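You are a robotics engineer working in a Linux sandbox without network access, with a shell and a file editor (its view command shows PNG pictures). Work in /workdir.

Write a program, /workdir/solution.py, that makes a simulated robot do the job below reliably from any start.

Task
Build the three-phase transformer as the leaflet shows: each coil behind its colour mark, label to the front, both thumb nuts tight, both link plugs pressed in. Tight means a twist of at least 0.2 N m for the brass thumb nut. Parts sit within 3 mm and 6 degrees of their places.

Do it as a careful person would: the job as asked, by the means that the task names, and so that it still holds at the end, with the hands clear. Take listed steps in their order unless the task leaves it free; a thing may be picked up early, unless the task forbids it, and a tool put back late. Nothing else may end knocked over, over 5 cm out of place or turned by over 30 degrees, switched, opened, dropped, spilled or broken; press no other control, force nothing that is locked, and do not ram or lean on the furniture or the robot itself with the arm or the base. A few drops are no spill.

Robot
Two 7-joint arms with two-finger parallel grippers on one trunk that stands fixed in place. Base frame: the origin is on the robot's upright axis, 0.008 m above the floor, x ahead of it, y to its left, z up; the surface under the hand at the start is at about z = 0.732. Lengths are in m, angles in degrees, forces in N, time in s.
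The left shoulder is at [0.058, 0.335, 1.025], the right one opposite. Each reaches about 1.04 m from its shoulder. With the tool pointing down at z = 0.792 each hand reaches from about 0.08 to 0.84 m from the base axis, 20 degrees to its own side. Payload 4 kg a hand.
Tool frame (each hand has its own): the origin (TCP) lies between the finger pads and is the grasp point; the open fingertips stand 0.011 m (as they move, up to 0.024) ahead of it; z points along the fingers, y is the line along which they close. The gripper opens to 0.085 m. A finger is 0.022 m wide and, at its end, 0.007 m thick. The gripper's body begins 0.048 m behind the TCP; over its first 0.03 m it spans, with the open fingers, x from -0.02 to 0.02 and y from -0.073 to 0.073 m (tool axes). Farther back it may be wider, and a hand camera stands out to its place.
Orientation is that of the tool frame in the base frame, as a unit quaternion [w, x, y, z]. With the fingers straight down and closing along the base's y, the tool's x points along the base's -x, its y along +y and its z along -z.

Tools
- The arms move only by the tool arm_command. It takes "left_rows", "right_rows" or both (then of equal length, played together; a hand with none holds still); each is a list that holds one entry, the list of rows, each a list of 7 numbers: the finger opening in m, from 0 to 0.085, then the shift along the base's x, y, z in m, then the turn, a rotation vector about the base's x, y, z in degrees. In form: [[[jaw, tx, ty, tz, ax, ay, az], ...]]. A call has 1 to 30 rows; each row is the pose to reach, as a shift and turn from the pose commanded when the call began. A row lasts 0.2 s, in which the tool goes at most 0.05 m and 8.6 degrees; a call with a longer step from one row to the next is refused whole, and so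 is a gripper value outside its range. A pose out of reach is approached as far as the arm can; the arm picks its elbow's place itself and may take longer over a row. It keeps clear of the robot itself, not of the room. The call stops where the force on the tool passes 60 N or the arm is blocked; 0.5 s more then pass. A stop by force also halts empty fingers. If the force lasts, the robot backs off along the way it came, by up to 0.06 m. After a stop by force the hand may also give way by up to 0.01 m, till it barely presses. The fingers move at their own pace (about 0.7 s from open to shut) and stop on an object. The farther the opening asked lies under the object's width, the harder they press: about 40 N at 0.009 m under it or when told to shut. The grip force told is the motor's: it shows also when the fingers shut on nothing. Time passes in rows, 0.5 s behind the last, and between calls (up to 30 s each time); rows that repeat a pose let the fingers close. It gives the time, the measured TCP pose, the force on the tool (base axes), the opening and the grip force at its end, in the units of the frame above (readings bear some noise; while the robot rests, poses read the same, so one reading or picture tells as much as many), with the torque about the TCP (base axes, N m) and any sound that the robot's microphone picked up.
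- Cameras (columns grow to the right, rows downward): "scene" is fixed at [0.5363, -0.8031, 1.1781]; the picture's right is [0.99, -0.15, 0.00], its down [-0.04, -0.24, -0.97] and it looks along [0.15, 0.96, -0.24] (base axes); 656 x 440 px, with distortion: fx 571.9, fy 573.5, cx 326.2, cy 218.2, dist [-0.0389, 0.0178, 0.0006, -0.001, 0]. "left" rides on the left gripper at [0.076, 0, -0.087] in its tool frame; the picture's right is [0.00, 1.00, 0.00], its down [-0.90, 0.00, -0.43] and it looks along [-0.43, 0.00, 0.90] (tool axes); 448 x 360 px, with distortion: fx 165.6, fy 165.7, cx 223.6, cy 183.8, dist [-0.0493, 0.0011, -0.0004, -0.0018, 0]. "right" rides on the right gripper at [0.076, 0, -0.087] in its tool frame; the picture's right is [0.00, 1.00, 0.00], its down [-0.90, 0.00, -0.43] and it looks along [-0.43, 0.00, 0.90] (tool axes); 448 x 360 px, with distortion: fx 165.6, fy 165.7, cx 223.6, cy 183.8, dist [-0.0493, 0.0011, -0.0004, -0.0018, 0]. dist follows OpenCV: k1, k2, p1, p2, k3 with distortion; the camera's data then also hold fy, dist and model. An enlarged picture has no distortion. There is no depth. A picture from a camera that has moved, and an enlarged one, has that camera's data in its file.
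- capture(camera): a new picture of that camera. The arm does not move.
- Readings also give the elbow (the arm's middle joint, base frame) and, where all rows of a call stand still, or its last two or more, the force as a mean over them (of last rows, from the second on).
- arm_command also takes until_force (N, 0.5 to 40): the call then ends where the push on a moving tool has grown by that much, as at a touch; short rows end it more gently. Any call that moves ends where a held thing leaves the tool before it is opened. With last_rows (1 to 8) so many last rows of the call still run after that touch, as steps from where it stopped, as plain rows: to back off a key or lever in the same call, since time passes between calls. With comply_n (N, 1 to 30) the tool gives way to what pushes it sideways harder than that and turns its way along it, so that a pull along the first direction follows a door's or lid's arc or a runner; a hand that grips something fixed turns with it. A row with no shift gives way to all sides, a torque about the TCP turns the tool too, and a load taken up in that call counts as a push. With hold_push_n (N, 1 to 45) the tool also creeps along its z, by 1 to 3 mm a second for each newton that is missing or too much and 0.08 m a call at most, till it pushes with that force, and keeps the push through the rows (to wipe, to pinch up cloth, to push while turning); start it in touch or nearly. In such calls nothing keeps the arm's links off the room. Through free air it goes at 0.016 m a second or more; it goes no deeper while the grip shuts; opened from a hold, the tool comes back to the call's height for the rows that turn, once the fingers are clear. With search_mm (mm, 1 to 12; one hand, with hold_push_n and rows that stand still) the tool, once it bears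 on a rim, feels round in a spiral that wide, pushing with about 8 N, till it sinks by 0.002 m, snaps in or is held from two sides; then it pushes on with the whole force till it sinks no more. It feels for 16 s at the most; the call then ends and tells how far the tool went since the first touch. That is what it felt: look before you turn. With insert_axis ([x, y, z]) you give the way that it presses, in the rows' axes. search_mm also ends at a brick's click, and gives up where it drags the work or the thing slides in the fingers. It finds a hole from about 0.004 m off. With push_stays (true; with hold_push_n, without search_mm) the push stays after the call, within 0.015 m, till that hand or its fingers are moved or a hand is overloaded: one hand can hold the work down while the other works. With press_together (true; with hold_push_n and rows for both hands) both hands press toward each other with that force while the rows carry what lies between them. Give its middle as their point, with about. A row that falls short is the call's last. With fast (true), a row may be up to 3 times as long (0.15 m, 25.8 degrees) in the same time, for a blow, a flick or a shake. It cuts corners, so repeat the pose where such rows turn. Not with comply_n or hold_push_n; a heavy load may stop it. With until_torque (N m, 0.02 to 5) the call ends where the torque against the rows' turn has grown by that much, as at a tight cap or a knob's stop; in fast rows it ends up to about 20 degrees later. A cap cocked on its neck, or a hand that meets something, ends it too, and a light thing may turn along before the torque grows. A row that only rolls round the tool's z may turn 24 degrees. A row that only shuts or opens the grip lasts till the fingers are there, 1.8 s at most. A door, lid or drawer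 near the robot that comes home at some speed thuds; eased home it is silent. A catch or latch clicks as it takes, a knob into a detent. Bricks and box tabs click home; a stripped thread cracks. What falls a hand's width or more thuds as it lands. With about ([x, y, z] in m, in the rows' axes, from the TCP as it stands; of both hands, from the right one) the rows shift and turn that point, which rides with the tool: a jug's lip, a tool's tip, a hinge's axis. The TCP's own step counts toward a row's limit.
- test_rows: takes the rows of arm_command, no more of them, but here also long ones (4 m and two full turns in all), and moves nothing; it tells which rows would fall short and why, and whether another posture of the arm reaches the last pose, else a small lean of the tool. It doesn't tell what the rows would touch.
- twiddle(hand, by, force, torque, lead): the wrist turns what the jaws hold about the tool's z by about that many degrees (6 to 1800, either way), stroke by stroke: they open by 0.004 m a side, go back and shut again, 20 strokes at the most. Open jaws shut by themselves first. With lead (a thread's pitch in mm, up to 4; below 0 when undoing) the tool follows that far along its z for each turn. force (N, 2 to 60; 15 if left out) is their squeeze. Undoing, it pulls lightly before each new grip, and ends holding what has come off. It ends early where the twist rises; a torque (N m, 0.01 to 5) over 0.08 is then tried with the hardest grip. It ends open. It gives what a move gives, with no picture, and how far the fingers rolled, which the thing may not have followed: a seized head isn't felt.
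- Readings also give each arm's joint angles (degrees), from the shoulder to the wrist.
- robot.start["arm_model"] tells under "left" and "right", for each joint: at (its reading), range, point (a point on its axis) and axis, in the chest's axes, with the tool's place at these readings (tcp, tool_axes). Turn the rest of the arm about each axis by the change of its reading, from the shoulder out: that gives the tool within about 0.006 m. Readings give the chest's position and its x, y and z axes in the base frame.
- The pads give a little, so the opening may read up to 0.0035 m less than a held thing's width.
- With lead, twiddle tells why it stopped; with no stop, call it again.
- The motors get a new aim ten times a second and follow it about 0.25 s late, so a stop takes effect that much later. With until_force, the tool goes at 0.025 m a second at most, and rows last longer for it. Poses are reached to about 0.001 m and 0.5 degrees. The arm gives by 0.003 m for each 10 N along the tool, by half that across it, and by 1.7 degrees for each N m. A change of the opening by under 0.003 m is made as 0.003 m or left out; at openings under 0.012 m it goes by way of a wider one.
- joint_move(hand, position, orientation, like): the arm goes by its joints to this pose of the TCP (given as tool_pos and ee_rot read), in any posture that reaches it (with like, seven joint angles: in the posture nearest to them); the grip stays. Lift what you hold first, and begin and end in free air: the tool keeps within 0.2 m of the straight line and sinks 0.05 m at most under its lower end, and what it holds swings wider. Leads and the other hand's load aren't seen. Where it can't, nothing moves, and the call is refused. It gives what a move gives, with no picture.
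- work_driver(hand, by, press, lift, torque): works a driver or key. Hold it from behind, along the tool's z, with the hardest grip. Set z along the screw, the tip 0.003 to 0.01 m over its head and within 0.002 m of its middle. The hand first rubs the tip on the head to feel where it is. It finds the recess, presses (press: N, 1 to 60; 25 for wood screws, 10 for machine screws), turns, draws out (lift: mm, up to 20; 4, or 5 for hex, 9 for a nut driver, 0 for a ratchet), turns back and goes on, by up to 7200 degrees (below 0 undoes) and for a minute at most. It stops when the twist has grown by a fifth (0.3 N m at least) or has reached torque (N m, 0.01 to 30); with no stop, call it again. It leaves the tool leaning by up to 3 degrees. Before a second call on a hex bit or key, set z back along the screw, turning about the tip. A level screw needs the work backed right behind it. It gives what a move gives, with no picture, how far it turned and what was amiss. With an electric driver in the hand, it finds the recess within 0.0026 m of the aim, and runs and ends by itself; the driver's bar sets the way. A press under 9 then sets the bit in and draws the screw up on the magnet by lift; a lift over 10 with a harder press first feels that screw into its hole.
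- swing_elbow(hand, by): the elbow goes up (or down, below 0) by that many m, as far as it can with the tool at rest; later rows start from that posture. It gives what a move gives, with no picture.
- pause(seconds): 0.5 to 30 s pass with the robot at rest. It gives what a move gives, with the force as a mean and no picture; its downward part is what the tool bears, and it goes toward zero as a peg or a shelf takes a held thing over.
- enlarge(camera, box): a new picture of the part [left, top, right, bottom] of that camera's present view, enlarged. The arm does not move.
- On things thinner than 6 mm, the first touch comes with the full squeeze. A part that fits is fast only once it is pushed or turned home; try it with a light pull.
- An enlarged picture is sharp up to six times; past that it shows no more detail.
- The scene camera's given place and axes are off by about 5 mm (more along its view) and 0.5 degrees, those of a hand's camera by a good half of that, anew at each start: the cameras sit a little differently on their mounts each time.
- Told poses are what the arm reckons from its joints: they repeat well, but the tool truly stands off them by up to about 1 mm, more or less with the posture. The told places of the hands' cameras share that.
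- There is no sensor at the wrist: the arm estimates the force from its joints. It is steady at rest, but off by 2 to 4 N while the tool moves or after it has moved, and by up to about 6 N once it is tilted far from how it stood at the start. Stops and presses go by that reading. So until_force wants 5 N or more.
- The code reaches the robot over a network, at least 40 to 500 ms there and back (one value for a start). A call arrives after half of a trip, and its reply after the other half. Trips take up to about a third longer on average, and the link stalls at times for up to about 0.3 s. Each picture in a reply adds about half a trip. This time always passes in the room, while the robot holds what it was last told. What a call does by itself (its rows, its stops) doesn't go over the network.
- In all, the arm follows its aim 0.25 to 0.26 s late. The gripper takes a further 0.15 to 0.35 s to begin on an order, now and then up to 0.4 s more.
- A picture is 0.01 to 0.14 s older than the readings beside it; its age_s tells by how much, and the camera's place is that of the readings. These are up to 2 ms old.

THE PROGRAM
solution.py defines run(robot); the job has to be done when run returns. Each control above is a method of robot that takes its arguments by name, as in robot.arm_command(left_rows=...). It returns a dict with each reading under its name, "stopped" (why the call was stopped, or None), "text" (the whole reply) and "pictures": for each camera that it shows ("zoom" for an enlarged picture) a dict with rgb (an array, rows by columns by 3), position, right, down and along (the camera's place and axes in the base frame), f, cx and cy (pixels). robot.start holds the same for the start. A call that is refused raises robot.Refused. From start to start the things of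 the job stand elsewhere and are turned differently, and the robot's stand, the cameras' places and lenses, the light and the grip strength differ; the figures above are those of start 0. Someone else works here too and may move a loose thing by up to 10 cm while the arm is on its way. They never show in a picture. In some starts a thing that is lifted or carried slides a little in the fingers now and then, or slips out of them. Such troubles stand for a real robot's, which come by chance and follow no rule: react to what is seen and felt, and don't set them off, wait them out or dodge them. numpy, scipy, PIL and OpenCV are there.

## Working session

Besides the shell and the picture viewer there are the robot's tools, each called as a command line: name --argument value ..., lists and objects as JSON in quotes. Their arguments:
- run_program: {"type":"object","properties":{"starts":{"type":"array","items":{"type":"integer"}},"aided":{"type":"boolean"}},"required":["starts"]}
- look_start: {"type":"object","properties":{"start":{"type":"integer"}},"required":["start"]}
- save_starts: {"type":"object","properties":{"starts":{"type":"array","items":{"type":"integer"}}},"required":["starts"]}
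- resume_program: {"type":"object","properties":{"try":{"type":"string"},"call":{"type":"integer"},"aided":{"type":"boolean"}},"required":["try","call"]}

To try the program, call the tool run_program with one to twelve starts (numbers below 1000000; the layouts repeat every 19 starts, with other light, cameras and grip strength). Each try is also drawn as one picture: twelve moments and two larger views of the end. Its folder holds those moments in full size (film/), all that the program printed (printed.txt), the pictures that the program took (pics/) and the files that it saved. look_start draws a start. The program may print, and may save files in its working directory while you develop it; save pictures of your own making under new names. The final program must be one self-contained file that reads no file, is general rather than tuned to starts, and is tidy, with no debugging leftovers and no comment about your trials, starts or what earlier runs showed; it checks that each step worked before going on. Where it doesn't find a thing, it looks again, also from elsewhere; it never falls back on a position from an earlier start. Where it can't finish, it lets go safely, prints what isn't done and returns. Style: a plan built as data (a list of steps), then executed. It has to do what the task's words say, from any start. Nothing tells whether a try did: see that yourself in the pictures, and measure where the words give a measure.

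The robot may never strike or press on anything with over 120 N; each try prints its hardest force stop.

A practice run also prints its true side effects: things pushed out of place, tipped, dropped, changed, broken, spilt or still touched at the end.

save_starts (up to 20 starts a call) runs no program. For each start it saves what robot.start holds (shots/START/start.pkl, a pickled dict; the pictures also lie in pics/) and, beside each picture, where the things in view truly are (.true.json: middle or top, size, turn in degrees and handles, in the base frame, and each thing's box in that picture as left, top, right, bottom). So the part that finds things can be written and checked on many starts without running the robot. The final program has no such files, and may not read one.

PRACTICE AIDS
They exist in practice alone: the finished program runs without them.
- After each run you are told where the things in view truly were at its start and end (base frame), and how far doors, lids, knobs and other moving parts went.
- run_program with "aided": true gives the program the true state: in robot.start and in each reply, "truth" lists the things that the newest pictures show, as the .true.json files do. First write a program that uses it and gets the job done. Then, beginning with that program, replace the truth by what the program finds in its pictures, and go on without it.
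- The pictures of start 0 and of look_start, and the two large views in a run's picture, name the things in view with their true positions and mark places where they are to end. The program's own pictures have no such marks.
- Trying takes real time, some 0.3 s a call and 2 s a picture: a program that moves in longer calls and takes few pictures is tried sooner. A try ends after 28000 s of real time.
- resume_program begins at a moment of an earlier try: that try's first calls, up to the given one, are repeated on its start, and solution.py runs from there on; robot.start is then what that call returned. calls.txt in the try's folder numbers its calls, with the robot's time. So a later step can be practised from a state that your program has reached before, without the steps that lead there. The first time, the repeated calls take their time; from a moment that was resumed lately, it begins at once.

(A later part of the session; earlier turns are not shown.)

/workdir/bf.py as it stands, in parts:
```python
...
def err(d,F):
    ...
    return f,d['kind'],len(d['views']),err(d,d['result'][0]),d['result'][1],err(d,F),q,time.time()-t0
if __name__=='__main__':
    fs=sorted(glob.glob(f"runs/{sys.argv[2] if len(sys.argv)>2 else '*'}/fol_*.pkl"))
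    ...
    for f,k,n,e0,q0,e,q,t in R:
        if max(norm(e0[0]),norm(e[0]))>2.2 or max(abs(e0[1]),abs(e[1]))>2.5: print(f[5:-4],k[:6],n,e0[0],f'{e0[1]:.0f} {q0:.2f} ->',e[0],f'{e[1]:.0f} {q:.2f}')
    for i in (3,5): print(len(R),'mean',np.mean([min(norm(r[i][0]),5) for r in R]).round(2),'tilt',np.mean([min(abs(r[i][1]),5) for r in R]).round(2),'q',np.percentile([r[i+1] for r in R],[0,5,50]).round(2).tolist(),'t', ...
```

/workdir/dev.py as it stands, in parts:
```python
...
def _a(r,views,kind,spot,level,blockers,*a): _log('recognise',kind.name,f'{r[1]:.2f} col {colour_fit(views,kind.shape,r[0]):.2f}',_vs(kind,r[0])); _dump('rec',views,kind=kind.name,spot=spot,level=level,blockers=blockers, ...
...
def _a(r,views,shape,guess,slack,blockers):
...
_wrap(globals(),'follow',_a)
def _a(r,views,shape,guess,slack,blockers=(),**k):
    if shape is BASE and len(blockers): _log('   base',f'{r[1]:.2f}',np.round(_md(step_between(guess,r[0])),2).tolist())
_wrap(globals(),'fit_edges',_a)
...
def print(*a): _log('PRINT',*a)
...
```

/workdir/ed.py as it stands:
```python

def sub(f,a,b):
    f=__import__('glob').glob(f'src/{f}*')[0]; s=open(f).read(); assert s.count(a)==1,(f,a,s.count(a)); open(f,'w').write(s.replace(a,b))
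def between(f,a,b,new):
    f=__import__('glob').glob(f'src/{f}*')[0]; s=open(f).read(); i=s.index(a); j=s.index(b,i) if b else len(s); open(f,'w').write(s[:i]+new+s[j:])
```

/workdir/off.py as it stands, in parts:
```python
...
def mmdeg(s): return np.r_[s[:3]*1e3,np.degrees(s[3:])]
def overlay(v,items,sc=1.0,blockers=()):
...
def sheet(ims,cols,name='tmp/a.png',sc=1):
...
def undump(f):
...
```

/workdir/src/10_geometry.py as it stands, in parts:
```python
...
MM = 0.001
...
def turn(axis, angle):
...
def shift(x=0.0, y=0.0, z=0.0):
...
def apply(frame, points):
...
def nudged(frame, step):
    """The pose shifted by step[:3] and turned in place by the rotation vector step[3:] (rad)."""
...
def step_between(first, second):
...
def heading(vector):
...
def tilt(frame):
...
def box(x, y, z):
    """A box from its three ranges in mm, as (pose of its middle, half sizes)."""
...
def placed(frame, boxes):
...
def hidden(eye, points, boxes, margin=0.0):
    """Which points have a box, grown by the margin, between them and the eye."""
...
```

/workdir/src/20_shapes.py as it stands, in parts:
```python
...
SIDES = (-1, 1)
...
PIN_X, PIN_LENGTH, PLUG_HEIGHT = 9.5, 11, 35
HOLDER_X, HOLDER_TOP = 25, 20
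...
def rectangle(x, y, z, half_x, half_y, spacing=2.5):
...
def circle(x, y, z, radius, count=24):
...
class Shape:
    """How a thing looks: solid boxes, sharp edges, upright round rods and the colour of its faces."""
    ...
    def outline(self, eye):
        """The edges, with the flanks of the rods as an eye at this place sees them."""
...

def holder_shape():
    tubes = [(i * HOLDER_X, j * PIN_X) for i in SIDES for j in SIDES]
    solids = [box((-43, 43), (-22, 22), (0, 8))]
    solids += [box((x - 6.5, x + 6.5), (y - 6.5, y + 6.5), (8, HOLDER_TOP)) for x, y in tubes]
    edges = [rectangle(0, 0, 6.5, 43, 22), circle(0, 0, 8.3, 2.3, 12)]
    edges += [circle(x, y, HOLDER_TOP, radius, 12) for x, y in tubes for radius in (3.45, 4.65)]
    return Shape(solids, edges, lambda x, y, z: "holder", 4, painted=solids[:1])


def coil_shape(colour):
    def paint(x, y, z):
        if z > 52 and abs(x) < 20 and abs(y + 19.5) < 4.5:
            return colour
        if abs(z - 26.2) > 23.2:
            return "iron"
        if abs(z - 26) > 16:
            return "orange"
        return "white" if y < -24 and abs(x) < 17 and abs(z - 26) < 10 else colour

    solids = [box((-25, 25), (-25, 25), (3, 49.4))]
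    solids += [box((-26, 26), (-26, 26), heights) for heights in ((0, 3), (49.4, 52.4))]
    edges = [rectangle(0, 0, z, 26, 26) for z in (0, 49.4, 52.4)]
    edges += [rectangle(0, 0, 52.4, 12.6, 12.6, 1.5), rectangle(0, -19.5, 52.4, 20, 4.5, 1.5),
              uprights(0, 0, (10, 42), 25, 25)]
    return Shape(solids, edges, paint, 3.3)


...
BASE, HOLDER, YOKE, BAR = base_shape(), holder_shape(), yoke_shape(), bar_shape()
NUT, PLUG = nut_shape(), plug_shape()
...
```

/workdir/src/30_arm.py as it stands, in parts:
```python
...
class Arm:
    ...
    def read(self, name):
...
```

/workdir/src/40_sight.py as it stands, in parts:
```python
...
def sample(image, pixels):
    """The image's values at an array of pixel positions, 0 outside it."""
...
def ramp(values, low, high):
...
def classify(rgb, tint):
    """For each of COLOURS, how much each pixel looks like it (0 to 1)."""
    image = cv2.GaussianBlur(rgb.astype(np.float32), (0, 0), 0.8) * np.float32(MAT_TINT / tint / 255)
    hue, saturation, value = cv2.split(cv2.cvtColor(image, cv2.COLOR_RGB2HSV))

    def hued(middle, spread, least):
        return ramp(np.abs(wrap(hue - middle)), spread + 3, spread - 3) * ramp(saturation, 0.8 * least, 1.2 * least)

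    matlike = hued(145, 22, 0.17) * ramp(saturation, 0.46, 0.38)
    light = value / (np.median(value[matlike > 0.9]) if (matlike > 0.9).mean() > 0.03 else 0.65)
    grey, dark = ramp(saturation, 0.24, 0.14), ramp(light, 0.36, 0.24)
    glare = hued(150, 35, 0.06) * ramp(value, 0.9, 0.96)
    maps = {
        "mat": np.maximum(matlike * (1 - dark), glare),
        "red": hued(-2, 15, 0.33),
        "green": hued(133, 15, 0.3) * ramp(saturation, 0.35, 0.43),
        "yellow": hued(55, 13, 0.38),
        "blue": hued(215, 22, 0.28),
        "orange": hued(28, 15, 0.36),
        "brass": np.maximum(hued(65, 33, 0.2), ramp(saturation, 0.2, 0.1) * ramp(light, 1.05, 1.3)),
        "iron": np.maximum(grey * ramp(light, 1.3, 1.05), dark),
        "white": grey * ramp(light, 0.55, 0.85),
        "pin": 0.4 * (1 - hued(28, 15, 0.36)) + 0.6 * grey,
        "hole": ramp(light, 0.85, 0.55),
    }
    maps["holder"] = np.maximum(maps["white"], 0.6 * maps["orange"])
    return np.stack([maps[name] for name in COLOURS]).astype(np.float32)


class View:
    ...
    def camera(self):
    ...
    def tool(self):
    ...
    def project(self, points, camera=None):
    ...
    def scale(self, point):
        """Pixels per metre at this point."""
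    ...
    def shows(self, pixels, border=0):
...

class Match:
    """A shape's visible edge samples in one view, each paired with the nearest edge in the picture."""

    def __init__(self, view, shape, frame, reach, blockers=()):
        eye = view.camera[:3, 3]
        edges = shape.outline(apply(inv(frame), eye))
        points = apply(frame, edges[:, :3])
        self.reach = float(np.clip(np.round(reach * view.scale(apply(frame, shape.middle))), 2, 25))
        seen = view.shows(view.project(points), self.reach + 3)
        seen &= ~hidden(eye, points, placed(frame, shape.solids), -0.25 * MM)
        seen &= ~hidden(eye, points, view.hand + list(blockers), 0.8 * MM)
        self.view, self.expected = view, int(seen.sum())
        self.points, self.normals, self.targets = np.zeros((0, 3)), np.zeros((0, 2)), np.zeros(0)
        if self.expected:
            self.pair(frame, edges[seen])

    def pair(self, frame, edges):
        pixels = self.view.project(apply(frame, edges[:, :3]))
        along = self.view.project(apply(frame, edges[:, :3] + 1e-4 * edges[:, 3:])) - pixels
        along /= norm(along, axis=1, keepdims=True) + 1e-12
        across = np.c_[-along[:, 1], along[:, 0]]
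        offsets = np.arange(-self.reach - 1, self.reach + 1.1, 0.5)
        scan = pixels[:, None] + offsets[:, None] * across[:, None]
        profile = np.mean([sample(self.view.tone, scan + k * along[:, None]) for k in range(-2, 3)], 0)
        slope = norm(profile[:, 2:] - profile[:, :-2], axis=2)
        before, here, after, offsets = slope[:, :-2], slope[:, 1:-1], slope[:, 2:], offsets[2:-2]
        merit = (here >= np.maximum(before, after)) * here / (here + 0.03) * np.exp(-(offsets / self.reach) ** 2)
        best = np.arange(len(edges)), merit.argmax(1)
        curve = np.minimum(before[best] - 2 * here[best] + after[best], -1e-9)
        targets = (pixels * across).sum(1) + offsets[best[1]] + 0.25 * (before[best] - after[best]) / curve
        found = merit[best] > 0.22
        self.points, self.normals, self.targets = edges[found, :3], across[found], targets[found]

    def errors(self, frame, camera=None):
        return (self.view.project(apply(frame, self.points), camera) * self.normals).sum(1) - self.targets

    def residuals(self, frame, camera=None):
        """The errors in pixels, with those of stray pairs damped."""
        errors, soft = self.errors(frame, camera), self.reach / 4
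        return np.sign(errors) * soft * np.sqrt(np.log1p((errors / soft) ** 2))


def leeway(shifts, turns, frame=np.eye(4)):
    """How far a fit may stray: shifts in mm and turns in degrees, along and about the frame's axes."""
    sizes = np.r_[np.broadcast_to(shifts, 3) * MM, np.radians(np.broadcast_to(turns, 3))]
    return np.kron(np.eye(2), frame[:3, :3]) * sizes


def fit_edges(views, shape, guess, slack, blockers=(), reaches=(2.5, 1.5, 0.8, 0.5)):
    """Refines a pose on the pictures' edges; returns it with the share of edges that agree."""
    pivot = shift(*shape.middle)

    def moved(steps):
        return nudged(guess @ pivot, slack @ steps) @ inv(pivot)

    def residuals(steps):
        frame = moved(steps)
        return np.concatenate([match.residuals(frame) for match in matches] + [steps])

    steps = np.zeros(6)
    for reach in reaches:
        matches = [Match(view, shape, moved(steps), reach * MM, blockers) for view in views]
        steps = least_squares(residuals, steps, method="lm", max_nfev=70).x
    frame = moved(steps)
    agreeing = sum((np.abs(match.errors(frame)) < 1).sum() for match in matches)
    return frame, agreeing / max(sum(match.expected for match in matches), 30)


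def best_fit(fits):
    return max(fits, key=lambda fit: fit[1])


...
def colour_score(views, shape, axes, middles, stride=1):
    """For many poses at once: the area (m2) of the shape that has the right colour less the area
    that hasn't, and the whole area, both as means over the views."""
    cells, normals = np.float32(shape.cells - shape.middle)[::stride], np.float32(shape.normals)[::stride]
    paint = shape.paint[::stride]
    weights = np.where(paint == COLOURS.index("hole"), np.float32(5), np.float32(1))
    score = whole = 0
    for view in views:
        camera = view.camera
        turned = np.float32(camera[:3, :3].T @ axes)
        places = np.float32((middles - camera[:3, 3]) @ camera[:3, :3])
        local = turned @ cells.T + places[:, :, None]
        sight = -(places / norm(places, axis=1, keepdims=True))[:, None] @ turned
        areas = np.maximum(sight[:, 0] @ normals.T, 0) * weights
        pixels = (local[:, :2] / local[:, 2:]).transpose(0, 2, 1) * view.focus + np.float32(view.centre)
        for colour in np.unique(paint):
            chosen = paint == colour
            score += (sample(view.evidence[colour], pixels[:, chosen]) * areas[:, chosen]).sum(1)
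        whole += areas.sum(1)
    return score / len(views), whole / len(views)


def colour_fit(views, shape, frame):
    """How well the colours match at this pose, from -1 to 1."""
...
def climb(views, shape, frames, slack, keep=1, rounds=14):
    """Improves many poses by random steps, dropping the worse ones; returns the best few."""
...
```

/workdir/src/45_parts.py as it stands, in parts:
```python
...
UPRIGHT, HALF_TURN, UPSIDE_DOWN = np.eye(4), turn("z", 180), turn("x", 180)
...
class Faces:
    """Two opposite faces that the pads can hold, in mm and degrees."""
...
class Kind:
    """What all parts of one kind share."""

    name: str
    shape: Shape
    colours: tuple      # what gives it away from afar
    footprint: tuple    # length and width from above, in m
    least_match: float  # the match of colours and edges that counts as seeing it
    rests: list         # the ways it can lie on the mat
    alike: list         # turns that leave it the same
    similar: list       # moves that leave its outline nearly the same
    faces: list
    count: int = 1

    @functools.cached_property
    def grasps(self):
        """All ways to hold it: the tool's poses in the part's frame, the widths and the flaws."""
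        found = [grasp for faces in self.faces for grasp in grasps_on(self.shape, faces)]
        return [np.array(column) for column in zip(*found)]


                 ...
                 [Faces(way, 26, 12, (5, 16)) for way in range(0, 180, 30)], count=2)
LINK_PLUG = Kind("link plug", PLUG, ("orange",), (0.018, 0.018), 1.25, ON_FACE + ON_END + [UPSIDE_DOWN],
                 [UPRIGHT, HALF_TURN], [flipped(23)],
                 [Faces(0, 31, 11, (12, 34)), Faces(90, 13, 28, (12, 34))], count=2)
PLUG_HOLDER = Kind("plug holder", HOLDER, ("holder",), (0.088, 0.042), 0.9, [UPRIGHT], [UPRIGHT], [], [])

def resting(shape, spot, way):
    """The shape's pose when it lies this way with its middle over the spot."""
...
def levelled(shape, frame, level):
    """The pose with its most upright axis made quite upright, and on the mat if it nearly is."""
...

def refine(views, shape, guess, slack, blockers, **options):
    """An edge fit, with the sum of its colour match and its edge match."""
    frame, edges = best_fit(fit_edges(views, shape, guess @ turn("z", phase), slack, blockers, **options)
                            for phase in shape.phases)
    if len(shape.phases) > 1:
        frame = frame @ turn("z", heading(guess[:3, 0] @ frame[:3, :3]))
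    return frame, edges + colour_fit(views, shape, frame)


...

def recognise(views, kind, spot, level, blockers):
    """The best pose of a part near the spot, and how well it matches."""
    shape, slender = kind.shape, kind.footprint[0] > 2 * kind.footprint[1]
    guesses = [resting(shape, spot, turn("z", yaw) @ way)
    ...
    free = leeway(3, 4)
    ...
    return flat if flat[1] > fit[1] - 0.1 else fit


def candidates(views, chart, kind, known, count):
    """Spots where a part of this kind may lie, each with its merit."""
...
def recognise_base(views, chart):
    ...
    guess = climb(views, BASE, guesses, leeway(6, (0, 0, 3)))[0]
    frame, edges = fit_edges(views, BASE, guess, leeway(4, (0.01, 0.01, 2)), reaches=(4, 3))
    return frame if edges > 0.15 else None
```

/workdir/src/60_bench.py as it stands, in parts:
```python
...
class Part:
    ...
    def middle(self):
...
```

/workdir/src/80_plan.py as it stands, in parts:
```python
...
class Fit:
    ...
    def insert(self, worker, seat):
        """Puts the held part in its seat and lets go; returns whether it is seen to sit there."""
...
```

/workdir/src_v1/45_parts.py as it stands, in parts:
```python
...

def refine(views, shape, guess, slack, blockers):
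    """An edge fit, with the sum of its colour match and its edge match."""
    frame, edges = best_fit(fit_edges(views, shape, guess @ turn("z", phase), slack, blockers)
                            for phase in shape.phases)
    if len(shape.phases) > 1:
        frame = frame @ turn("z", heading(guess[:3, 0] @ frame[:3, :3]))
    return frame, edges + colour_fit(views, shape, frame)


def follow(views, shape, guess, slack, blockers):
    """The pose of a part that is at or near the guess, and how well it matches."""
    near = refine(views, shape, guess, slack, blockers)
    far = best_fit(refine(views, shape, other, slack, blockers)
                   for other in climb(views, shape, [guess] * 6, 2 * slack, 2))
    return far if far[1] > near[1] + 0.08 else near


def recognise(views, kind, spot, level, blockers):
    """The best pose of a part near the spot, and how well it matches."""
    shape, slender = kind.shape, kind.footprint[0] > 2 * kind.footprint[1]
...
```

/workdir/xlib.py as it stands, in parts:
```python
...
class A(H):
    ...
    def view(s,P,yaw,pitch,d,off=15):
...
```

```bash
cd /workdir && cat > t6.py <<'EOF'
from off import *
ims=[]
for r,c,c0 in (('0',104,96),('5',101,101),('15',45,45)):
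    d=undump(glob.glob(f'runs/015_start{r}/fol_{c:04d}*')[0]); d0=undump(glob.glob(f'runs/015_start{r}/fol_{c0:04d}*')[0])
    G=d['views'][0].tool@inv(d0['views'][0].tool)@d0['guess']
    F,q=fit_edges(d['views'],PLUG,G,d['slack'],d['blockers'],(.7,.5,.5)); print(q,mmdeg(step_between(G,F)),d['views'][0].scale(G[:3,3]),d['views'][1].scale(G[:3,3]))
    v=d['views'][0]; v.rgb=np.uint8(255*(v.rgb/255)**.6)
    ims+=[overlay(v,it,2.4)[200:680,300:780] for it in ([],[(PLUG,G)],[(PLUG,F)])]
sheet(ims,3,sc=1)
EOF
python3 t6.py
```

```text
0.6402439024390244 [-2.31 -0.45  0.11 -0.78  4.56 -0.43] 4741.827034194172 2119.6159408017875
0.7210743801652892 [-0.81  0.18  0.37  0.1  -1.5   0.08] 4760.914077073699 2145.21782122977
0.796812749003984 [-0.64 -0.05  0.28 -0.11  0.26 -0.29] 4835.647368840092 2192.4976754497143
```

View /workdir/tmp/a.png

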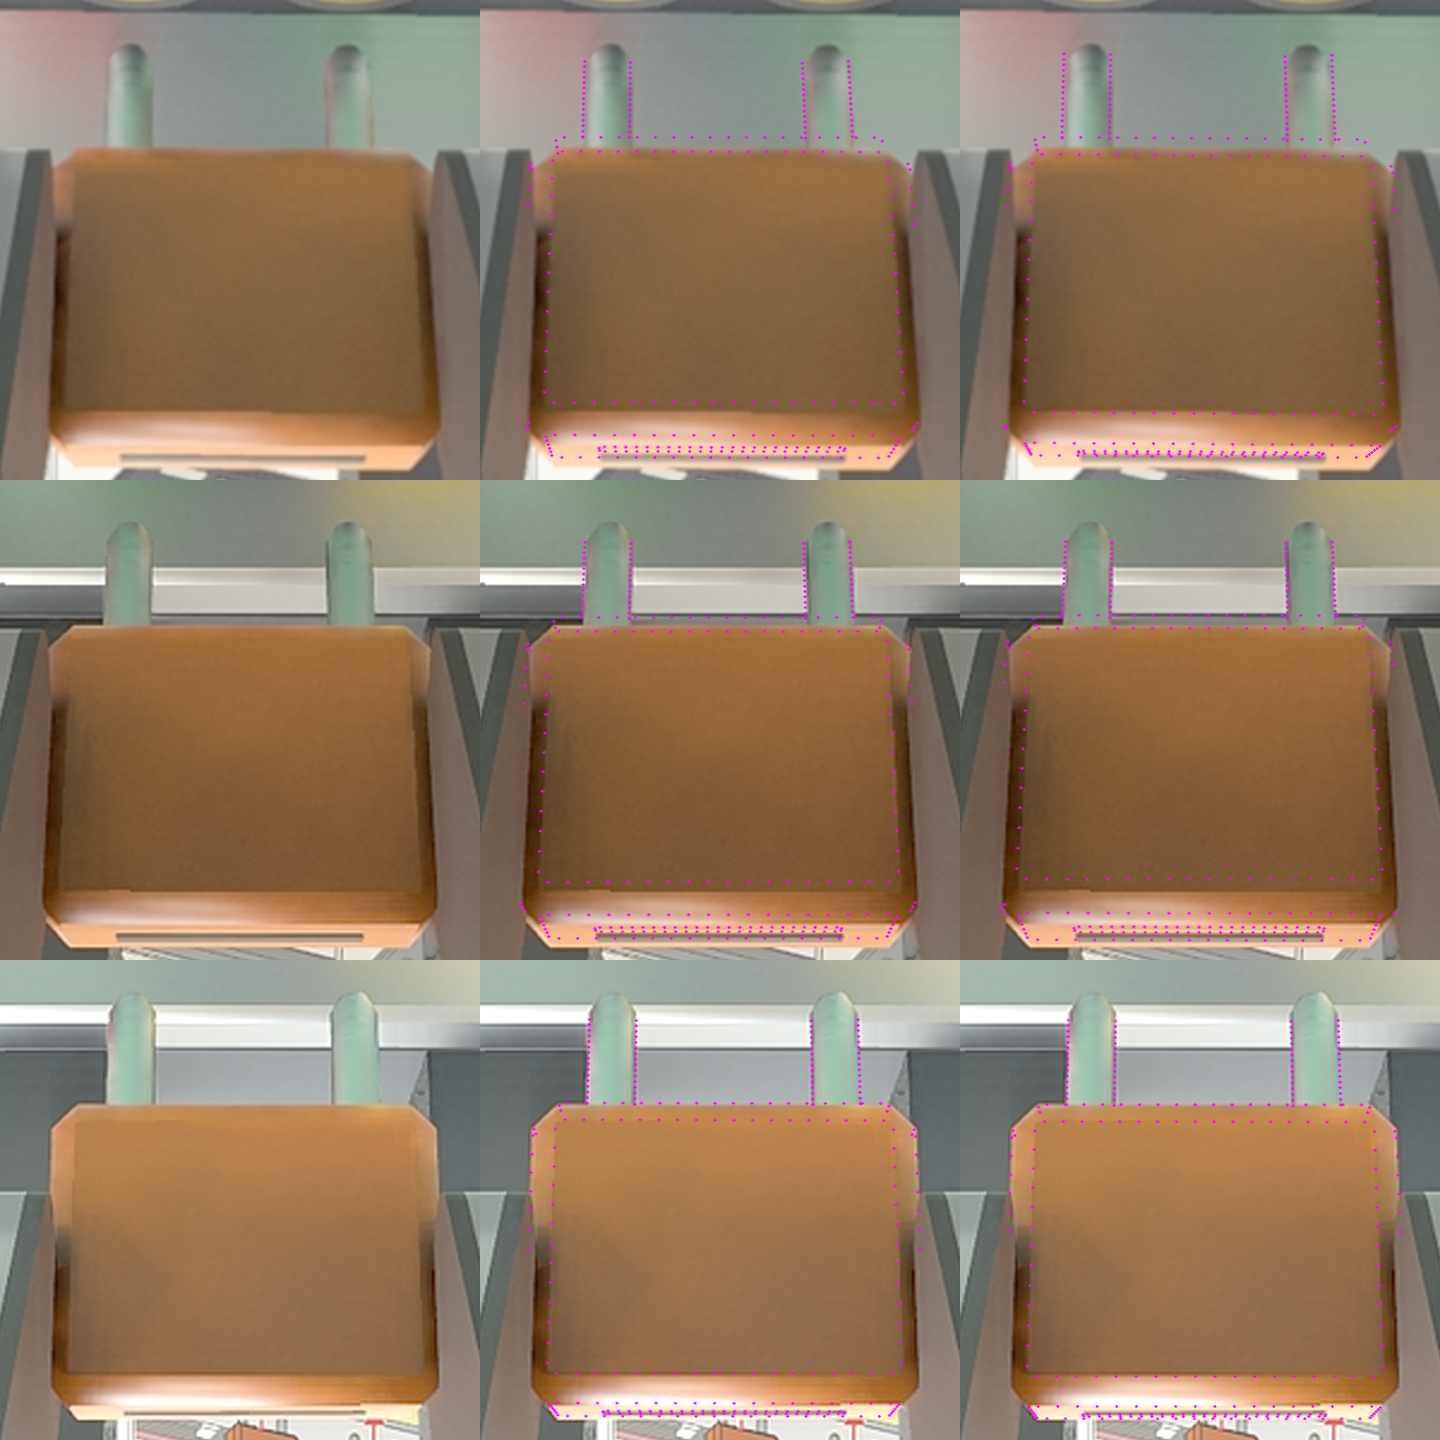

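```bash
cd /workdir && cat > /tmp/e.py <<'EOF'
import sys; sys.path.insert(0,'.')
from ed import *
between('40','class Match:','def leeway','''class Match:
    """A shape's visible edge samples in one view, with the edges that the picture has across each of them."""

    def __init__(self, view, shape, frame, reach, blockers):
        eye = view.camera[:3, 3]
        edges = shape.outline(apply(inv(frame), eye))
        points = apply(frame, edges[:, :3])
        self.reach = float(np.clip(np.round(reach * view.scale(apply(frame, shape.middle))), 2, 25))
        seen = view.shows(view.project(points), self.reach + 3)
        seen &= ~hidden(eye, points, placed(frame, shape.solids), -0.25 * MM)
        seen &= ~hidden(eye, points, view.hand + blockers, 0.8 * MM)
        self.view, self.expected = view, int(seen.sum())
        self.points, self.normals, self.targets = np.zeros((0, 3)), np.zeros((0, 2)), np.zeros(0)
        self.strengths = None
        if self.expected:
            self.pair(frame, edges[seen])

    def pair(self, frame, edges):
        """Pairs each sample with the nearest clear edge."""
        pixels = self.view.project(apply(frame, edges[:, :3]))
        along = self.view.project(apply(frame, edges[:, :3] + 1e-4 * edges[:, 3:])) - pixels
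        along /= norm(along, axis=1, keepdims=True) + 1e-12
        across = np.c_[-along[:, 1], along[:, 0]]
        offsets = np.arange(-self.reach - 1, self.reach + 1.1, 0.5)
        scan = pixels[:, None] + offsets[:, None] * across[:, None]
        profile = np.mean([sample(self.view.tone, scan + k * along[:, None]) for k in range(-2, 3)], 0)
        slope = norm(profile[:, 2:] - profile[:, :-2], axis=2)
        before, here, after, offsets = slope[:, :-2], slope[:, 1:-1], slope[:, 2:], offsets[2:-2]
        strengths = (here >= np.maximum(before, after)) * here / (here + 0.03)
        merit = strengths * np.exp(-(offsets / self.reach) ** 2)
        best = np.arange(len(edges)), merit.argmax(1)
        curve = np.minimum(before[best] - 2 * here[best] + after[best], -1e-9)
        targets = (pixels * across).sum(1) + offsets[best[1]] + 0.25 * (before[best] - after[best]) / curve
        found = merit[best] > 0.22
        self.points, self.normals, self.targets = edges[found, :3], across[found], targets[found]
        self.strengths = strengths[found]

    def errors(self, frame, camera=None):
        return (self.view.project(apply(frame, self.points), camera) * self.normals).sum(1) - self.targets

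    def residuals(self, frame):
        """The errors in pixels, with those of stray pairs damped."""
        errors, soft = self.errors(frame), self.reach / 4
        return np.sign(errors) * soft * np.sqrt(np.log1p((errors / soft) ** 2))

    def support(self, offsets, blur):
        """For each row of offsets (pixels across the samples): how much edge the samples meet there."""
        table = cv2.GaussianBlur(self.strengths, (0, 1), 2 * blur) * 5 * blur
        rows = np.broadcast_to(np.arange(len(table), dtype=np.float32), offsets.shape)
        return cv2.remap(table, 2 * (offsets + self.reach), rows, cv2.INTER_LINEAR).sum(1)


''')
between('40','def fit_edges(','def best_fit','''def strayed(shape, frame, step):
    """The pose shifted, and turned about the shape's middle."""
    return nudged(frame @ shift(*shape.middle), step) @ shift(*-shape.middle)


def search_edges(views, shape, guess, slack, blockers):
    """The pose within the slack at which the most edge samples lie on edges, by a broad random search."""
    matches = [Match(view, shape, guess, 4 * MM, blockers) for view in views]
    matches = [match for match in matches if len(match.points)]
    if not matches:
        return guess
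    gains = [np.float32([match.errors(strayed(shape, guess, step)) - match.errors(guess) for step in slack.T])
             for match in matches]
    random, count = np.random.default_rng(0), sum(match.expected for match in matches)
    steps = np.zeros((128, 6), np.float32)
    for size in np.geomspace(1, 0.04, 9):
        moves = random.standard_normal((len(steps), 1536 // len(steps), 6), np.float32) * float(size)
        moves *= random.random(moves.shape) < 0.6
        moves[:, 0] = 0
        tried = steps[:, None] + moves
        support = sum(match.support(tried.reshape(-1, 6) @ gain, 0.6 + float(size))
                      for match, gain in zip(matches, gains))
        scores = support.reshape(tried.shape[:2]) / count - 0.002 * (tried ** 2).sum(2)
        order = np.argsort(-scores.max(1))[:int(0.75 * len(steps))]
        steps = tried[order, scores.argmax(1)[order]]
    return strayed(shape, guess, slack @ steps[0])


def fit_edges(views, shape, guess, slack, blockers, reaches=(2.5, 1.5, 0.8, 0.5)):
    """Refines a pose on the nearest edges; returns it with the share of edges that agree."""
    def residuals(steps):
        frame = strayed(shape, guess, slack @ steps)
        return np.concatenate([match.residuals(frame) for match in matches] + [steps])

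    steps, frame = np.zeros(6), guess
    for reach in reaches:
        matches = [Match(view, shape, frame, reach * MM, blockers) for view in views]
        steps = least_squares(residuals, steps, method="lm", max_nfev=70).x
        frame = strayed(shape, guess, slack @ steps)
    agreeing = sum((np.abs(match.errors(frame)) < 1).sum() for match in matches)
    return frame, agreeing / max(sum(match.expected for match in matches), 30)


''')
between('45','def refine(','def recognise(','''def refine(views, shape, guess, slack, blockers):
    """An edge fit, with the sum of its colour match and its edge match."""
    starts = [search_edges(views, shape, guess @ turn("z", phase), slack, blockers) for phase in shape.phases]
    frame, edges = best_fit(fit_edges(views, shape, start, slack, blockers, (0.8, 0.5, 0.5)) for start in starts)
    if len(shape.phases) > 1:
        frame = frame @ turn("z", heading(guess[:3, 0] @ frame[:3, :3]))
    return frame, edges + colour_fit(views, shape, frame)


def follow(views, shape, guess, slack, blockers):
    """The pose of a part that is at or near the guess, and how well it matches."""
    near = refine(views, shape, guess, slack, blockers)
    far = best_fit(refine(views, shape, other, slack, blockers)
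                   for other in [near[0]] + climb(views, shape, [guess] * 6, 2 * slack, 2))
    far = best_fit([far, refine(views, shape, far[0], 2 * slack, blockers)])
    return far if far[1] > near[1] + 0.06 else near


''')
sub('45','leeway(4, (0.01, 0.01, 2)), reaches','leeway(4, (0.01, 0.01, 2)), [], reaches')
s=open('dev.py').read().replace("def _a(r,views,shape,guess,slack,blockers=(),**k):","def _a(r,views,shape,guess,slack,blockers,*a,**k):").replace("if shape is BASE and len(blockers):","if shape is BASE and not k:"); open('dev.py','w').write(s)
EOF
python3 /tmp/e.py; python3 bf.py ""
```

```text
012_start2/fol_0031_6 yellow 1 [ 0.9  1.4 -1.4] 0 1.79 -> [ 0.9  1.4 -1.5] 0 1.78
012_start2/fol_0039_9 yellow 2 [ 1.3  1.7 -0.9] 1 1.68 -> [ 1.3  1.7 -0.9] 1 1.68
012_start2/fol_0107_52 iron y 1 [ 0.5  2.3 -1.7] 6 1.90 -> [ 0.5  2.3 -1.8] 6 1.91
012_start2/fol_0115_55 iron y 2 [ 1.1  1.9 -0.4] 1 1.48 -> [ 1.1  1.9 -0.4] 1 1.49
012_start2/fol_0150_80 clamp  1 [-368.9   -8.3   76.2] 33 -0.21 -> [-367.8   -6.1   79.4] 32 0.01
013_start2/fol_0029_3 yellow 2 [ 1.   2.  -0.6] 0 1.52 -> [ 1.   2.  -0.7] 0 1.52
013_start2/fol_0029_5 yellow 2 [112.9 -22.6  15.6] 90 0.53 -> [111.5 -24.9  16.1] 90 0.67
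013_start2/fol_0052_19 green  2 [ 1.1  2.  -0.5] 0 1.30 -> [ 1.1  2.  -0.5] 0 1.30
013_start2/fol_0096_47 iron y 2 [ 0.   1.8 -1.1] 0 1.68 -> [ 0.2  1.7 -1.5] 0 1.69
013_start2/fol_0096_49 iron y 2 [ 9.7 -4.6 -1.4] 0 1.36 -> [12.2 -6.2 -1.8] 0 1.29
013_start2/fol_0098_52 iron y 1 [-0.   1.2 -0.9] 0 1.85 -> [-0.8  1.6 -1.4] 0 1.96
013_start2/fol_0119_65 clamp  2 [ -7.4 -21.8  -1. ] 0 1.46 -> [ -4.9 -15.   -2.1] 0 1.58
013_start2/fol_0142_81 thumb  2 [-69.2  -9.9  -0.1] 180 0.02 -> [-68.4 -10.7  -0.1] 180 0.07
013_start2/fol_0151_87 thumb  2 [-0.9  1.3 -2.1] 1 1.66 -> [ 0.4  1.3 -0.1] 0 1.79
013_start2/fol_0155_89 thumb  2 [-0.6  1.  -2.9] -1 1.68 -> [ 0.8  1.1 -0.4] 0 1.78
013_start2/fol_0173_99 thumb  2 [-134.6   15.9    3.5] 90 -0.08 -> [-134.2   16.2    3.3] 90 -0.14
013_start2/fol_0177_101 thumb  2 [ 1.6  0.7 -0.8] 0 1.36 -> [ 1.5  0.8 -1.5] 0 1.50
013_start2/fol_0177_103 thumb  2 [ 19.4 -34.8   3.7] 90 0.35 -> [  7.1 -39.   -1. ] 90 0.42
013_start2/fol_0179_106 thumb  1 [ 0.6  0.1 -1.6] 4 1.49 -> [ 1.   0.4 -0.5] 1 1.77
013_start2/fol_0186_109 thumb  2 [-0.5  1.2 -2.9] -2 1.65 -> [ 0.7  0.5 -0.7] -0 1.81
013_start2/fol_0190_111 thumb  2 [ -7.5   6.  -14.1] -12 1.33 -> [ -9.4   7.9 -18.3] -25 1.24
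013_start2/fol_0195_115 thumb  1 [-7.1  7.6 -5.4] -3 1.36 -> [-8.6  9.  -5.8] -2 1.38
013_start2/fol_0203_119 thumb  2 [ 1.   1.6 -0.8] 0 1.50 -> [ 1.   1.7 -1. ] 0 1.74
013_start2/fol_0205_122 thumb  1 [ 0.6  1.8 -2. ] 3 1.54 -> [ 0.6  1.1 -0.6] 1 1.76
013_start2/fol_0212_125 thumb  2 [-0.1  1.1 -2.1] -1 1.60 -> [0.9 0.4 0. ] 1 1.80
013_start2/fol_0216_127 thumb  2 [-0.9  1.8 -2.2] -2 1.59 -> [0.4 1.  0.1] -0 1.79
013_start2/fol_0220_129 thumb  2 [-0.7  1.5 -2.1] -2 1.60 -> [0.5 0.7 0. ] -0 1.77
013_start2/fol_0224_131 thumb  2 [-0.3  1.6 -2.7] -1 1.58 -> [ 1.2  0.7 -0.1] 1 1.80
013_start2/fol_0228_133 thumb  2 [-0.9  1.6 -2. ] -2 1.59 -> [0.7 0.7 0.7] 0 1.78
013_start2/fol_0233_136 thumb  1 [ 1.   2.  -2.2] -0 1.50 -> [ 1.1  0.8 -0.5] 1 1.81
013_start2/fol_0241_140 thumb  2 [ 1.2  0.7 -1.2] 0 1.57 -> [ 1.1  0.9 -1.7] 0 1.73
013_start2/fol_0250_146 thumb  2 [ 0.1  1.2 -2.3] 0 1.65 -> [ 1.1  0.6 -0.3] 1 1.79
013_start2/fol_0258_150 thumb  2 [-0.3  0.8 -2.1] -1 1.62 -> [0.9 0.2 0.1] 1 1.78
013_start2/fol_0262_152 thumb  2 [ 0.2  1.  -2.4] -0 1.59 -> [1.5 0.2 0. ] 1 1.76
013_start2/fol_0266_154 thumb  2 [-0.3  1.  -1.9] -2 1.60 -> [0.9 0.2 0.3] 0 1.76
014_start2/fol_0098_41 iron y 1 [ 0.1  0.7 -0.5] 0 1.86 -> [-0.   1.9 -2.2] 4 1.96
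015_start0/fol_0096_60 link p 2 [-4.4 -1.6  0.3] 5 1.38 -> [-0.4 -0.2  0.2] -1 1.50
015_start0/fol_0100_62 link p 2 [-0.2 -0.2 -0.4] -5 1.43 -> [ 3.9  0.7 -0.5] -3 1.52
015_start0/fol_0104_64 link p 2 [-1.6 -0.5  0.2] -3 1.41 -> [0.5 0.1 0.5] 1 1.52
015_start11/fol_0113_69 link p 2 [-0.2  0.6 -0.4] 5 1.47 -> [-0.6  0.6  0.7] 0 1.67
015_start11/fol_0123_74 link p 2 [ 0.1  0.9 -0.7] 5 1.84 -> [ 0.   0.9 -1.1] 5 1.86
015_start5/fol_0062_38 link p 2 [-3.8  0.1  1.2] 1 1.40 -> [-0.2  0.3  0.6] 0 1.54
015_start5/fol_0066_40 link p 2 [-5.   0.1  0.2] -0 1.41 -> [-0.1  0.1 -0.6] -0 1.61
015_start5/fol_0073_44 link p 2 [13.  -0.7 -5.3] 1 1.49 -> [-0.   0.6 -0.5] 0 1.61
015_start5/fol_0080_47 link p 2 [ -1.    2.3 -12. ] 4 1.63 -> [ -0.4   2.3 -13.4] 2 1.58
015_start5/fol_0101_57 link p 2 [-2.6 -0.1 -1. ] 6 1.48 -> [-0.5 -0.  -0.6] 0 1.59
015_start5/fol_0105_59 link p 2 [-0.7  0.1 -1.3] -6 1.53 -> [ 0.1  0.1 -0.6] -0 1.59
015_start5/fol_0109_61 link p 2 [-0.5 -0.  -1.1] -5 1.57 -> [-0.8 -0.  -0.2] -4 1.57
015_start5/fol_0120_67 link p 2 [ 7.1 -0.6 -3.9] 3 1.38 -> [ 0.3  0.4 -0.4] 2 1.60
015_start5/fol_0127_70 link p 2 [-0.6  3.6 -5.1] 8 1.25 -> [-0.4  1.  -0.7] 5 1.75
170 mean 1.66 tilt 0.93 q [-0.21, 1.21, 1.62] t 0.7
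170 mean 1.41 tilt 0.7 q [-0.14, 1.21, 1.68] t 0.7
```

```bash
cd /workdir && cat > /tmp/e.py <<'EOF'
import sys; sys.path.insert(0,'.')
from ed import *
between('45','def refine(','def candidates(','''def refine(views, shape, guess, slack, blockers):
    """An edge fit, with the sum of its colour match and its edge match."""
    starts = [search_edges(views, shape, guess @ turn("z", phase), slack, blockers) for phase in shape.phases]
    frame, edges = best_fit(fit_edges(views, shape, start, slack / 2, blockers, (0.8, 0.5, 0.5)) for start in starts)
    if len(shape.phases) > 1:
        frame = frame @ turn("z", heading(guess[:3, 0] @ frame[:3, :3]))
    return frame, edges + colour_fit(views, shape, frame)


def follow(views, shape, guess, slack, blockers):
    """The pose of a part that is at or near the guess, and how well it matches."""
    def merit(fit):
        stray = norm(inv(slack) @ step_between(guess @ shift(*shape.middle), fit[0] @ shift(*shape.middle)))
        return fit[1] - 0.6 * colour_fit(views, shape, fit[0]) - min(0.02 * stray, 0.15)

    starts = [guess] + climb(views, shape, [guess] * 6, 2 * slack, 2)
    fits = [refine(views, shape, start, slack, blockers) for start in starts]
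    for spread in (2, 1):
        fits.append(refine(views, shape, max(fits, key=merit)[0], spread * slack, blockers))
    return max(fits, key=merit)


def recognise(views, kind, spot, level, blockers):
    """The best pose of a part near the spot, and how well it matches."""
    shape, slender, fits = kind.shape, kind.footprint[0] > 2 * kind.footprint[1], []
    wide = leeway(np.array([1, 1, 0.7]) * (3 + 80 * shape.radius), 9)
    slack, free = leeway((10, 4, 2), (1, 1, 3), spot) if slender else wide, leeway(3, 4)
    for way in kind.rests + kind.stands:
        guesses = [resting(shape, spot, turn("z", yaw) @ way) for yaw in range(0, 360, 180 if slender else 20)]
        fits += [(guess, colour_fit(views, shape, guess)) for guess in climb(views, shape, guesses, slack, 2)]
    fits.sort(key=lambda fit: -fit[1])
    fit = best_fit(refine(views, shape, guess, free, blockers) for guess, _ in fits[:8])
    if fit[1] < kind.least_match - 0.5:
        return fit
    fit = best_fit([fit] + [refine(views, shape, fit[0] @ move, free, blockers) for move in [UPRIGHT] + kind.similar])
    flat = follow(views, shape, levelled(shape, fit[0], level), leeway((2, 2, 0.3), (0.02, 0.02, 3)), blockers)
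    return flat if flat[1] > fit[1] - 0.1 else fit


''')
sub('45','''    count: int = 1
''','''    count: int = 1
    stands: list = dataclasses.field(default_factory=list)      # the ways it can stand in a holder
''')
sub('45','Faces(90, 13, 28, (12, 34))], count=2)','Faces(90, 13, 28, (12, 34))], count=2, stands=[UPRIGHT])')
between('20','def holder_shape','def coil_shape','''def holder_shape():
    def paint(x, y, z):
        return "holder" if z > 1 else "mat"

    tubes = [(i * HOLDER_X, j * PIN_X) for i in SIDES for j in SIDES]
    solids = [box((-42, 42), (-21, 21), (0, 8))]
    solids += [box((x - 6.5, x + 6.5), (y - 6.5, y + 6.5), (8, HOLDER_TOP)) for x, y in tubes]
    edges = [rectangle(0, 0, z, 43, 22) for z in (1.3, 6.7)]
    edges += [circle(x, y, HOLDER_TOP, radius, 12) for x, y in tubes for radius in (2.3, 4.65)]
    return Shape(solids, edges, paint, 4, painted=[solids[0], box((-55, 55), (-34, 34), (-0.1, 0))])


''')
sub('40','np.maximum(maps["white"], 0.6 * maps["orange"])','np.maximum(maps["white"], 0.8 * maps["orange"])')
sub('40','''        "orange": hued(28, 15, 0.36),''','''        "orange": np.maximum(hued(28, 15, 0.36), hued(38, 14, 0.2) * ramp(value, 0.9, 0.96)),''')
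sub('45','(0.088, 0.042), 0.9,','(0.088, 0.042), 1.15,')
EOF
python3 /tmp/e.py; rm runs/013_start2/fol_0{029_5,096_49,119_65,142_81,173_99,177_103,190_111,195_115}.pkl runs/012_start2/fol_0150_80.pkl; sed -i 's/if max(norm(e0\[0\]),norm(e\[0\]))>2.2 or max(abs(e0\[1\]),abs(e\[1\]))>2.5/if norm(e[0])>2.5 or abs(e[1])>2.5/' bf.py; python3 bf.py ""
cat > br.py <<'EOF'
# benchmark of recognise on dumps: br.py kindword [runglob]
from bf import *
import re
def one(f):
    d=undump(f)
    if not re.search(sys.argv[1],d['kind']): return
    t0=time.time(); F,q=recognise(d['views'],d['K'],d['spot'],d['level'],d['blockers'])
    return f.rsplit('_',1)[0],d['kind'],err(d,d['result'][0]),d['result'][1],err(d,F) if 'holder' not in d['kind'] else (F[:3,3]*1e3-[0,0,d['level']*1e3],tilt(F)),q,colour_fit(d['views'],d['K'].shape,F),time.time()-t0
if __name__=='__main__':
    fs=sorted(glob.glob(f"runs/{sys.argv[2] if len(sys.argv)>2 else '*'}/rec_*.pkl"))
    R=[r for r in mp.Pool(2).map(one,fs,1) if r]
    np.set_printoptions(precision=1)
    for key,G in itertools.groupby(R,key=lambda r:r[:2]):
        G=list(G); good=[r for r in G if norm(r[4][0])<3.5 and abs(r[4][1])<6]; bad=[r for r in G if not any(r is g for g in good)]
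        s=lambda L:'-' if not L else (lambda r:f'{r[5]:.2f} c{r[6]:.2f} {r[4][0]} {r[4][1]:.0f}')(max(L,key=lambda r:r[5]))
        if good or max(r[5] for r in bad)>.85: print(key[0][5:].replace('start','').replace('rec_',''),key[1][:6],len(good),s(good),'| bad',len(bad),s(bad))
    print('t',np.mean([r[-1] for r in R]))
EOF
python3 br.py plug
```

```text
012_start2/fol_0107_52 iron y 1 [ 0.5  2.3 -1.7] 6 1.90 -> [ 1.1  1.9 -1.6] 6 1.86
013_start2/fol_0179_106 thumb  1 [ 0.6  0.1 -1.6] 4 1.49 -> [ 0.8 -0.  -0.8] 4 1.63
015_start11/fol_0123_74 link p 2 [ 0.1  0.9 -0.7] 5 1.84 -> [ 0.   0.9 -1.1] 5 1.86
015_start5/fol_0080_47 link p 2 [ -1.    2.3 -12. ] 4 1.63 -> [ -0.4   2.3 -13.6] 2 1.58
015_start5/fol_0109_61 link p 2 [-0.5 -0.  -1.1] -5 1.57 -> [-0.8 -0.  -0.2] -4 1.57
015_start5/fol_0127_70 link p 2 [-0.6  3.6 -5.1] 8 1.25 -> [-0.4  1.  -0.7] 4 1.77
161 mean 1.47 tilt 0.78 q [1.16, 1.25, 1.65] t 0.8
161 mean 1.18 tilt 0.52 q [1.16, 1.28, 1.68] t 0.8
014_2/0244 link p 2 1.75 c0.83 [ 1.6  0.4 -0. ] 0 | bad 0 -
014_2/0276 link p 0 - | bad 2 1.33 c0.67 [-1.7  5.2  1.6] 98
014_2/0280 link p 2 1.75 c0.81 [-0.1  1.1  0.5] 0 | bad 0 -
015_0/0029 plug h 0 - | bad 1 1.14 c0.60 [718.6 183.4   0. ] 0
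015_0/0038 link p 0 - | bad 3 1.21 c0.73 [  15.  -176.     9.5] -12
015_0/0042 link p 7 1.77 c0.85 [ 0.3 -0.  -0.4] 0 | bad 1 1.13 c0.68 [-0.4  6.   1.8] 90
015_0/0067 link p 3 1.71 c0.96 [-0.3  0.2  0.4] 0 | bad 0 -
015_0/0084 link p 3 1.64 c0.96 [-0.2  0.2  0.1] 0 | bad 0 -
015_11/0029 plug h 0 - | bad 1 1.14 c0.57 [585.3 210.7   0.1] 0
015_11/0053 plug h 0 - | bad 1 1.10 c0.55 [585.1 210.7   0.3] 0
015_11/0057 link p 6 1.80 c0.94 [-0.4  1.1  0.7] -0 | bad 2 1.66 c0.92 [-11.1  -1.3   1.3] -0
015_11/0082 link p 3 1.87 c0.97 [-0.4  1.1  0.3] -0 | bad 0 -
015_11/0092 link p 4 1.87 c0.97 [-0.4  1.   0.5] -0 | bad 0 -
015_11/0103 link p 3 1.87 c0.97 [-1.   1.7  0.4] 0 | bad 0 -
015_11/0131 link p 3 1.72 c0.97 [-0.8  1.5  0.6] -0 | bad 0 -
015_11/0143 link p 3 1.71 c0.97 [0.1 0.9 0.5] 0 | bad 0 -
015_15/0029 plug h 0 - | bad 2 1.21 c0.68 [588.6  64.8   0.4] 0
015_15/0033 link p 4 1.72 c0.94 [-0.6  0.8  1.3] 0 | bad 0 -
015_15/0060 link p 2 1.76 c0.86 [0.8 0.1 1.1] 0 | bad 0 -
015_15/0068 link p 0 - | bad 1 1.09 c0.66 [  21.2 -246.9    0.7] 85
015_15/0088 link p 0 - | bad 1 1.00 c0.61 [  19.8 -244.6    3.1] 90
015_15/0092 link p 0 - | bad 2 1.17 c0.68 [  11.7 -244.3    1.3] 92
015_15/0096 link p 0 - | bad 4 1.04 c0.46 [346.8  33.8 -46.1] 96
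015_15/0100 link p 0 - | bad 4 0.88 c0.35 [345.9  21.7 -39.5] 85
015_15/0104 link p 2 1.68 c0.80 [-0.1  0.3  2.3] -0 | bad 0 -
015_15/0108 link p 2 1.70 c0.81 [0.4 0.6 0.6] -2 | bad 0 -
015_15/0112 link p 1 1.52 c0.62 [ 0.2  1.3 -1.4] 1 | bad 1 1.56 c0.71 [1.8 0.5 9.8] 166
015_15/0116 link p 2 1.69 c0.84 [0.5 1.2 1.8] -2 | bad 0 -
015_15/0122 link p 0 - | bad 2 1.16 c0.66 [  21.1 -245.9   -2.7] 78
015_15/0130 link p 0 - | bad 1 1.08 c0.55 [  12.  -242.5    0.1] 92
015_15/0147 link p 2 1.73 c0.87 [0.9 0.1 1.6] 0 | bad 0 -
015_5/0029 plug h 0 - | bad 1 1.08 c0.58 [553.  -15.5   0.1] 0
015_5/0033 link p 6 1.80 c0.93 [-0.2  0.  -1.1] 4 | bad 0 -
015_5/0050 link p 4 1.79 c0.96 [ 0.2 -0.2  0.6] 0 | bad 0 -
015_5/0089 link p 3 1.61 c0.96 [ 0.5  0.2 -0.2] 0 | bad 1 1.41 c0.87 [ 0.8  0.9 -4.4] 6
015_5/0136 link p 4 1.73 c0.95 [-0.2  0.1  0.8] -0 | bad 0 -
015_5/0153 link p 4 1.62 c0.95 [ 0.4  0.3 -0.1] -0 | bad 0 -
015_5/0186 link p 0 - | bad 3 1.17 c0.62 [ -19.8 -179.1   -0.2] 94
015_5/0190 link p 4 1.85 c0.95 [0.3 0.5 0.5] -0 | bad 0 -
015_5/0208 link p 4 1.75 c0.96 [-0.2  0.4 -0.2] 0 | bad 0 -
015_5/0234 link p 0 - | bad 3 1.28 c0.68 [ -20.6 -179.3   -1.2] 97
015_5/0238 link p 0 - | bad 2 0.88 c0.40 [  60.  -115.    -2.5] 180
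015_5/0242 link p 2 1.72 c0.82 [ 0.1  0.8 -1.3] 0 | bad 0 -
t 2.0316406678462373
```

```bash
cd /workdir && cat > /tmp/e.py <<'EOF'
import sys; sys.path.insert(0,'.')
from ed import *
sub('45','(0.088, 0.042), 1.15,','(0.088, 0.042), 0.9,')
sub('45','(0.018, 0.018), 1.25,','(0.018, 0.018), 1.42,')
sub('40','''        sight = -(places / norm(places, axis=1, keepdims=True))[:, None] @ turned''','''        sight = -(places / norm(places, axis=1, keepdims=True) ** 3)[:, None] @ turned''')
sub('40','''the area (m2) of the shape that has the right colour less the area
    that hasn't, and the whole area, both as means over the views."""''','''the apparent area of the shape that has the right colour less the area
    that hasn't, and its whole apparent area."""''')
sub('40','return score / len(views), whole / len(views)','return score, whole')
EOF
python3 /tmp/e.py; python3 bf.py plug; cat > t6.py <<'EOF'
from off import *
ims=[]
for r,c in (('11',29),('5',29),('15',29),('0',29),('0',33),('11',37)):
    f=sorted(glob.glob(f'runs/015_start{r}/rec_{c:04d}*'),key=lambda f:-undump(f)['result'][1])[0]; d=undump(f)
    F,q=recognise(d['views'],d['K'],d['spot'],d['level'],d['blockers']); print(q,colour_fit(d['views'],HOLDER,F))
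    ims+=[overlay(d['views'][1],[(HOLDER,F)],1.8)[120:520,200:600]]
sheet(ims,3,sc=1)
EOF
python3 t6.py
```

```text
015_start0/fol_0100_62 link p 2 [-0.2 -0.2 -0.4] -5 1.43 -> [-3.6 -1.6  1.2] -0 1.44
015_start11/fol_0123_74 link p 2 [ 0.1  0.9 -0.7] 5 1.84 -> [ 0.   0.9 -1.1] 5 1.86
015_start5/fol_0127_70 link p 2 [-0.6  3.6 -5.1] 8 1.25 -> [-0.4  1.  -0.7] 4 1.77
65 mean 1.31 tilt 1.03 q [1.25, 1.4, 1.68] t 0.5
65 mean 0.88 tilt 0.43 q [1.44, 1.51, 1.7] t 0.5
1.1488573203086854 0.5728573203086853
1.0841904012792576 0.583223283290863
1.1928045344352722 0.6728045344352722
1.133981683254242 0.5939816832542419
0.7736982500714589 0.3132016360759735
0.7642426548825667 0.23989808559417725
```

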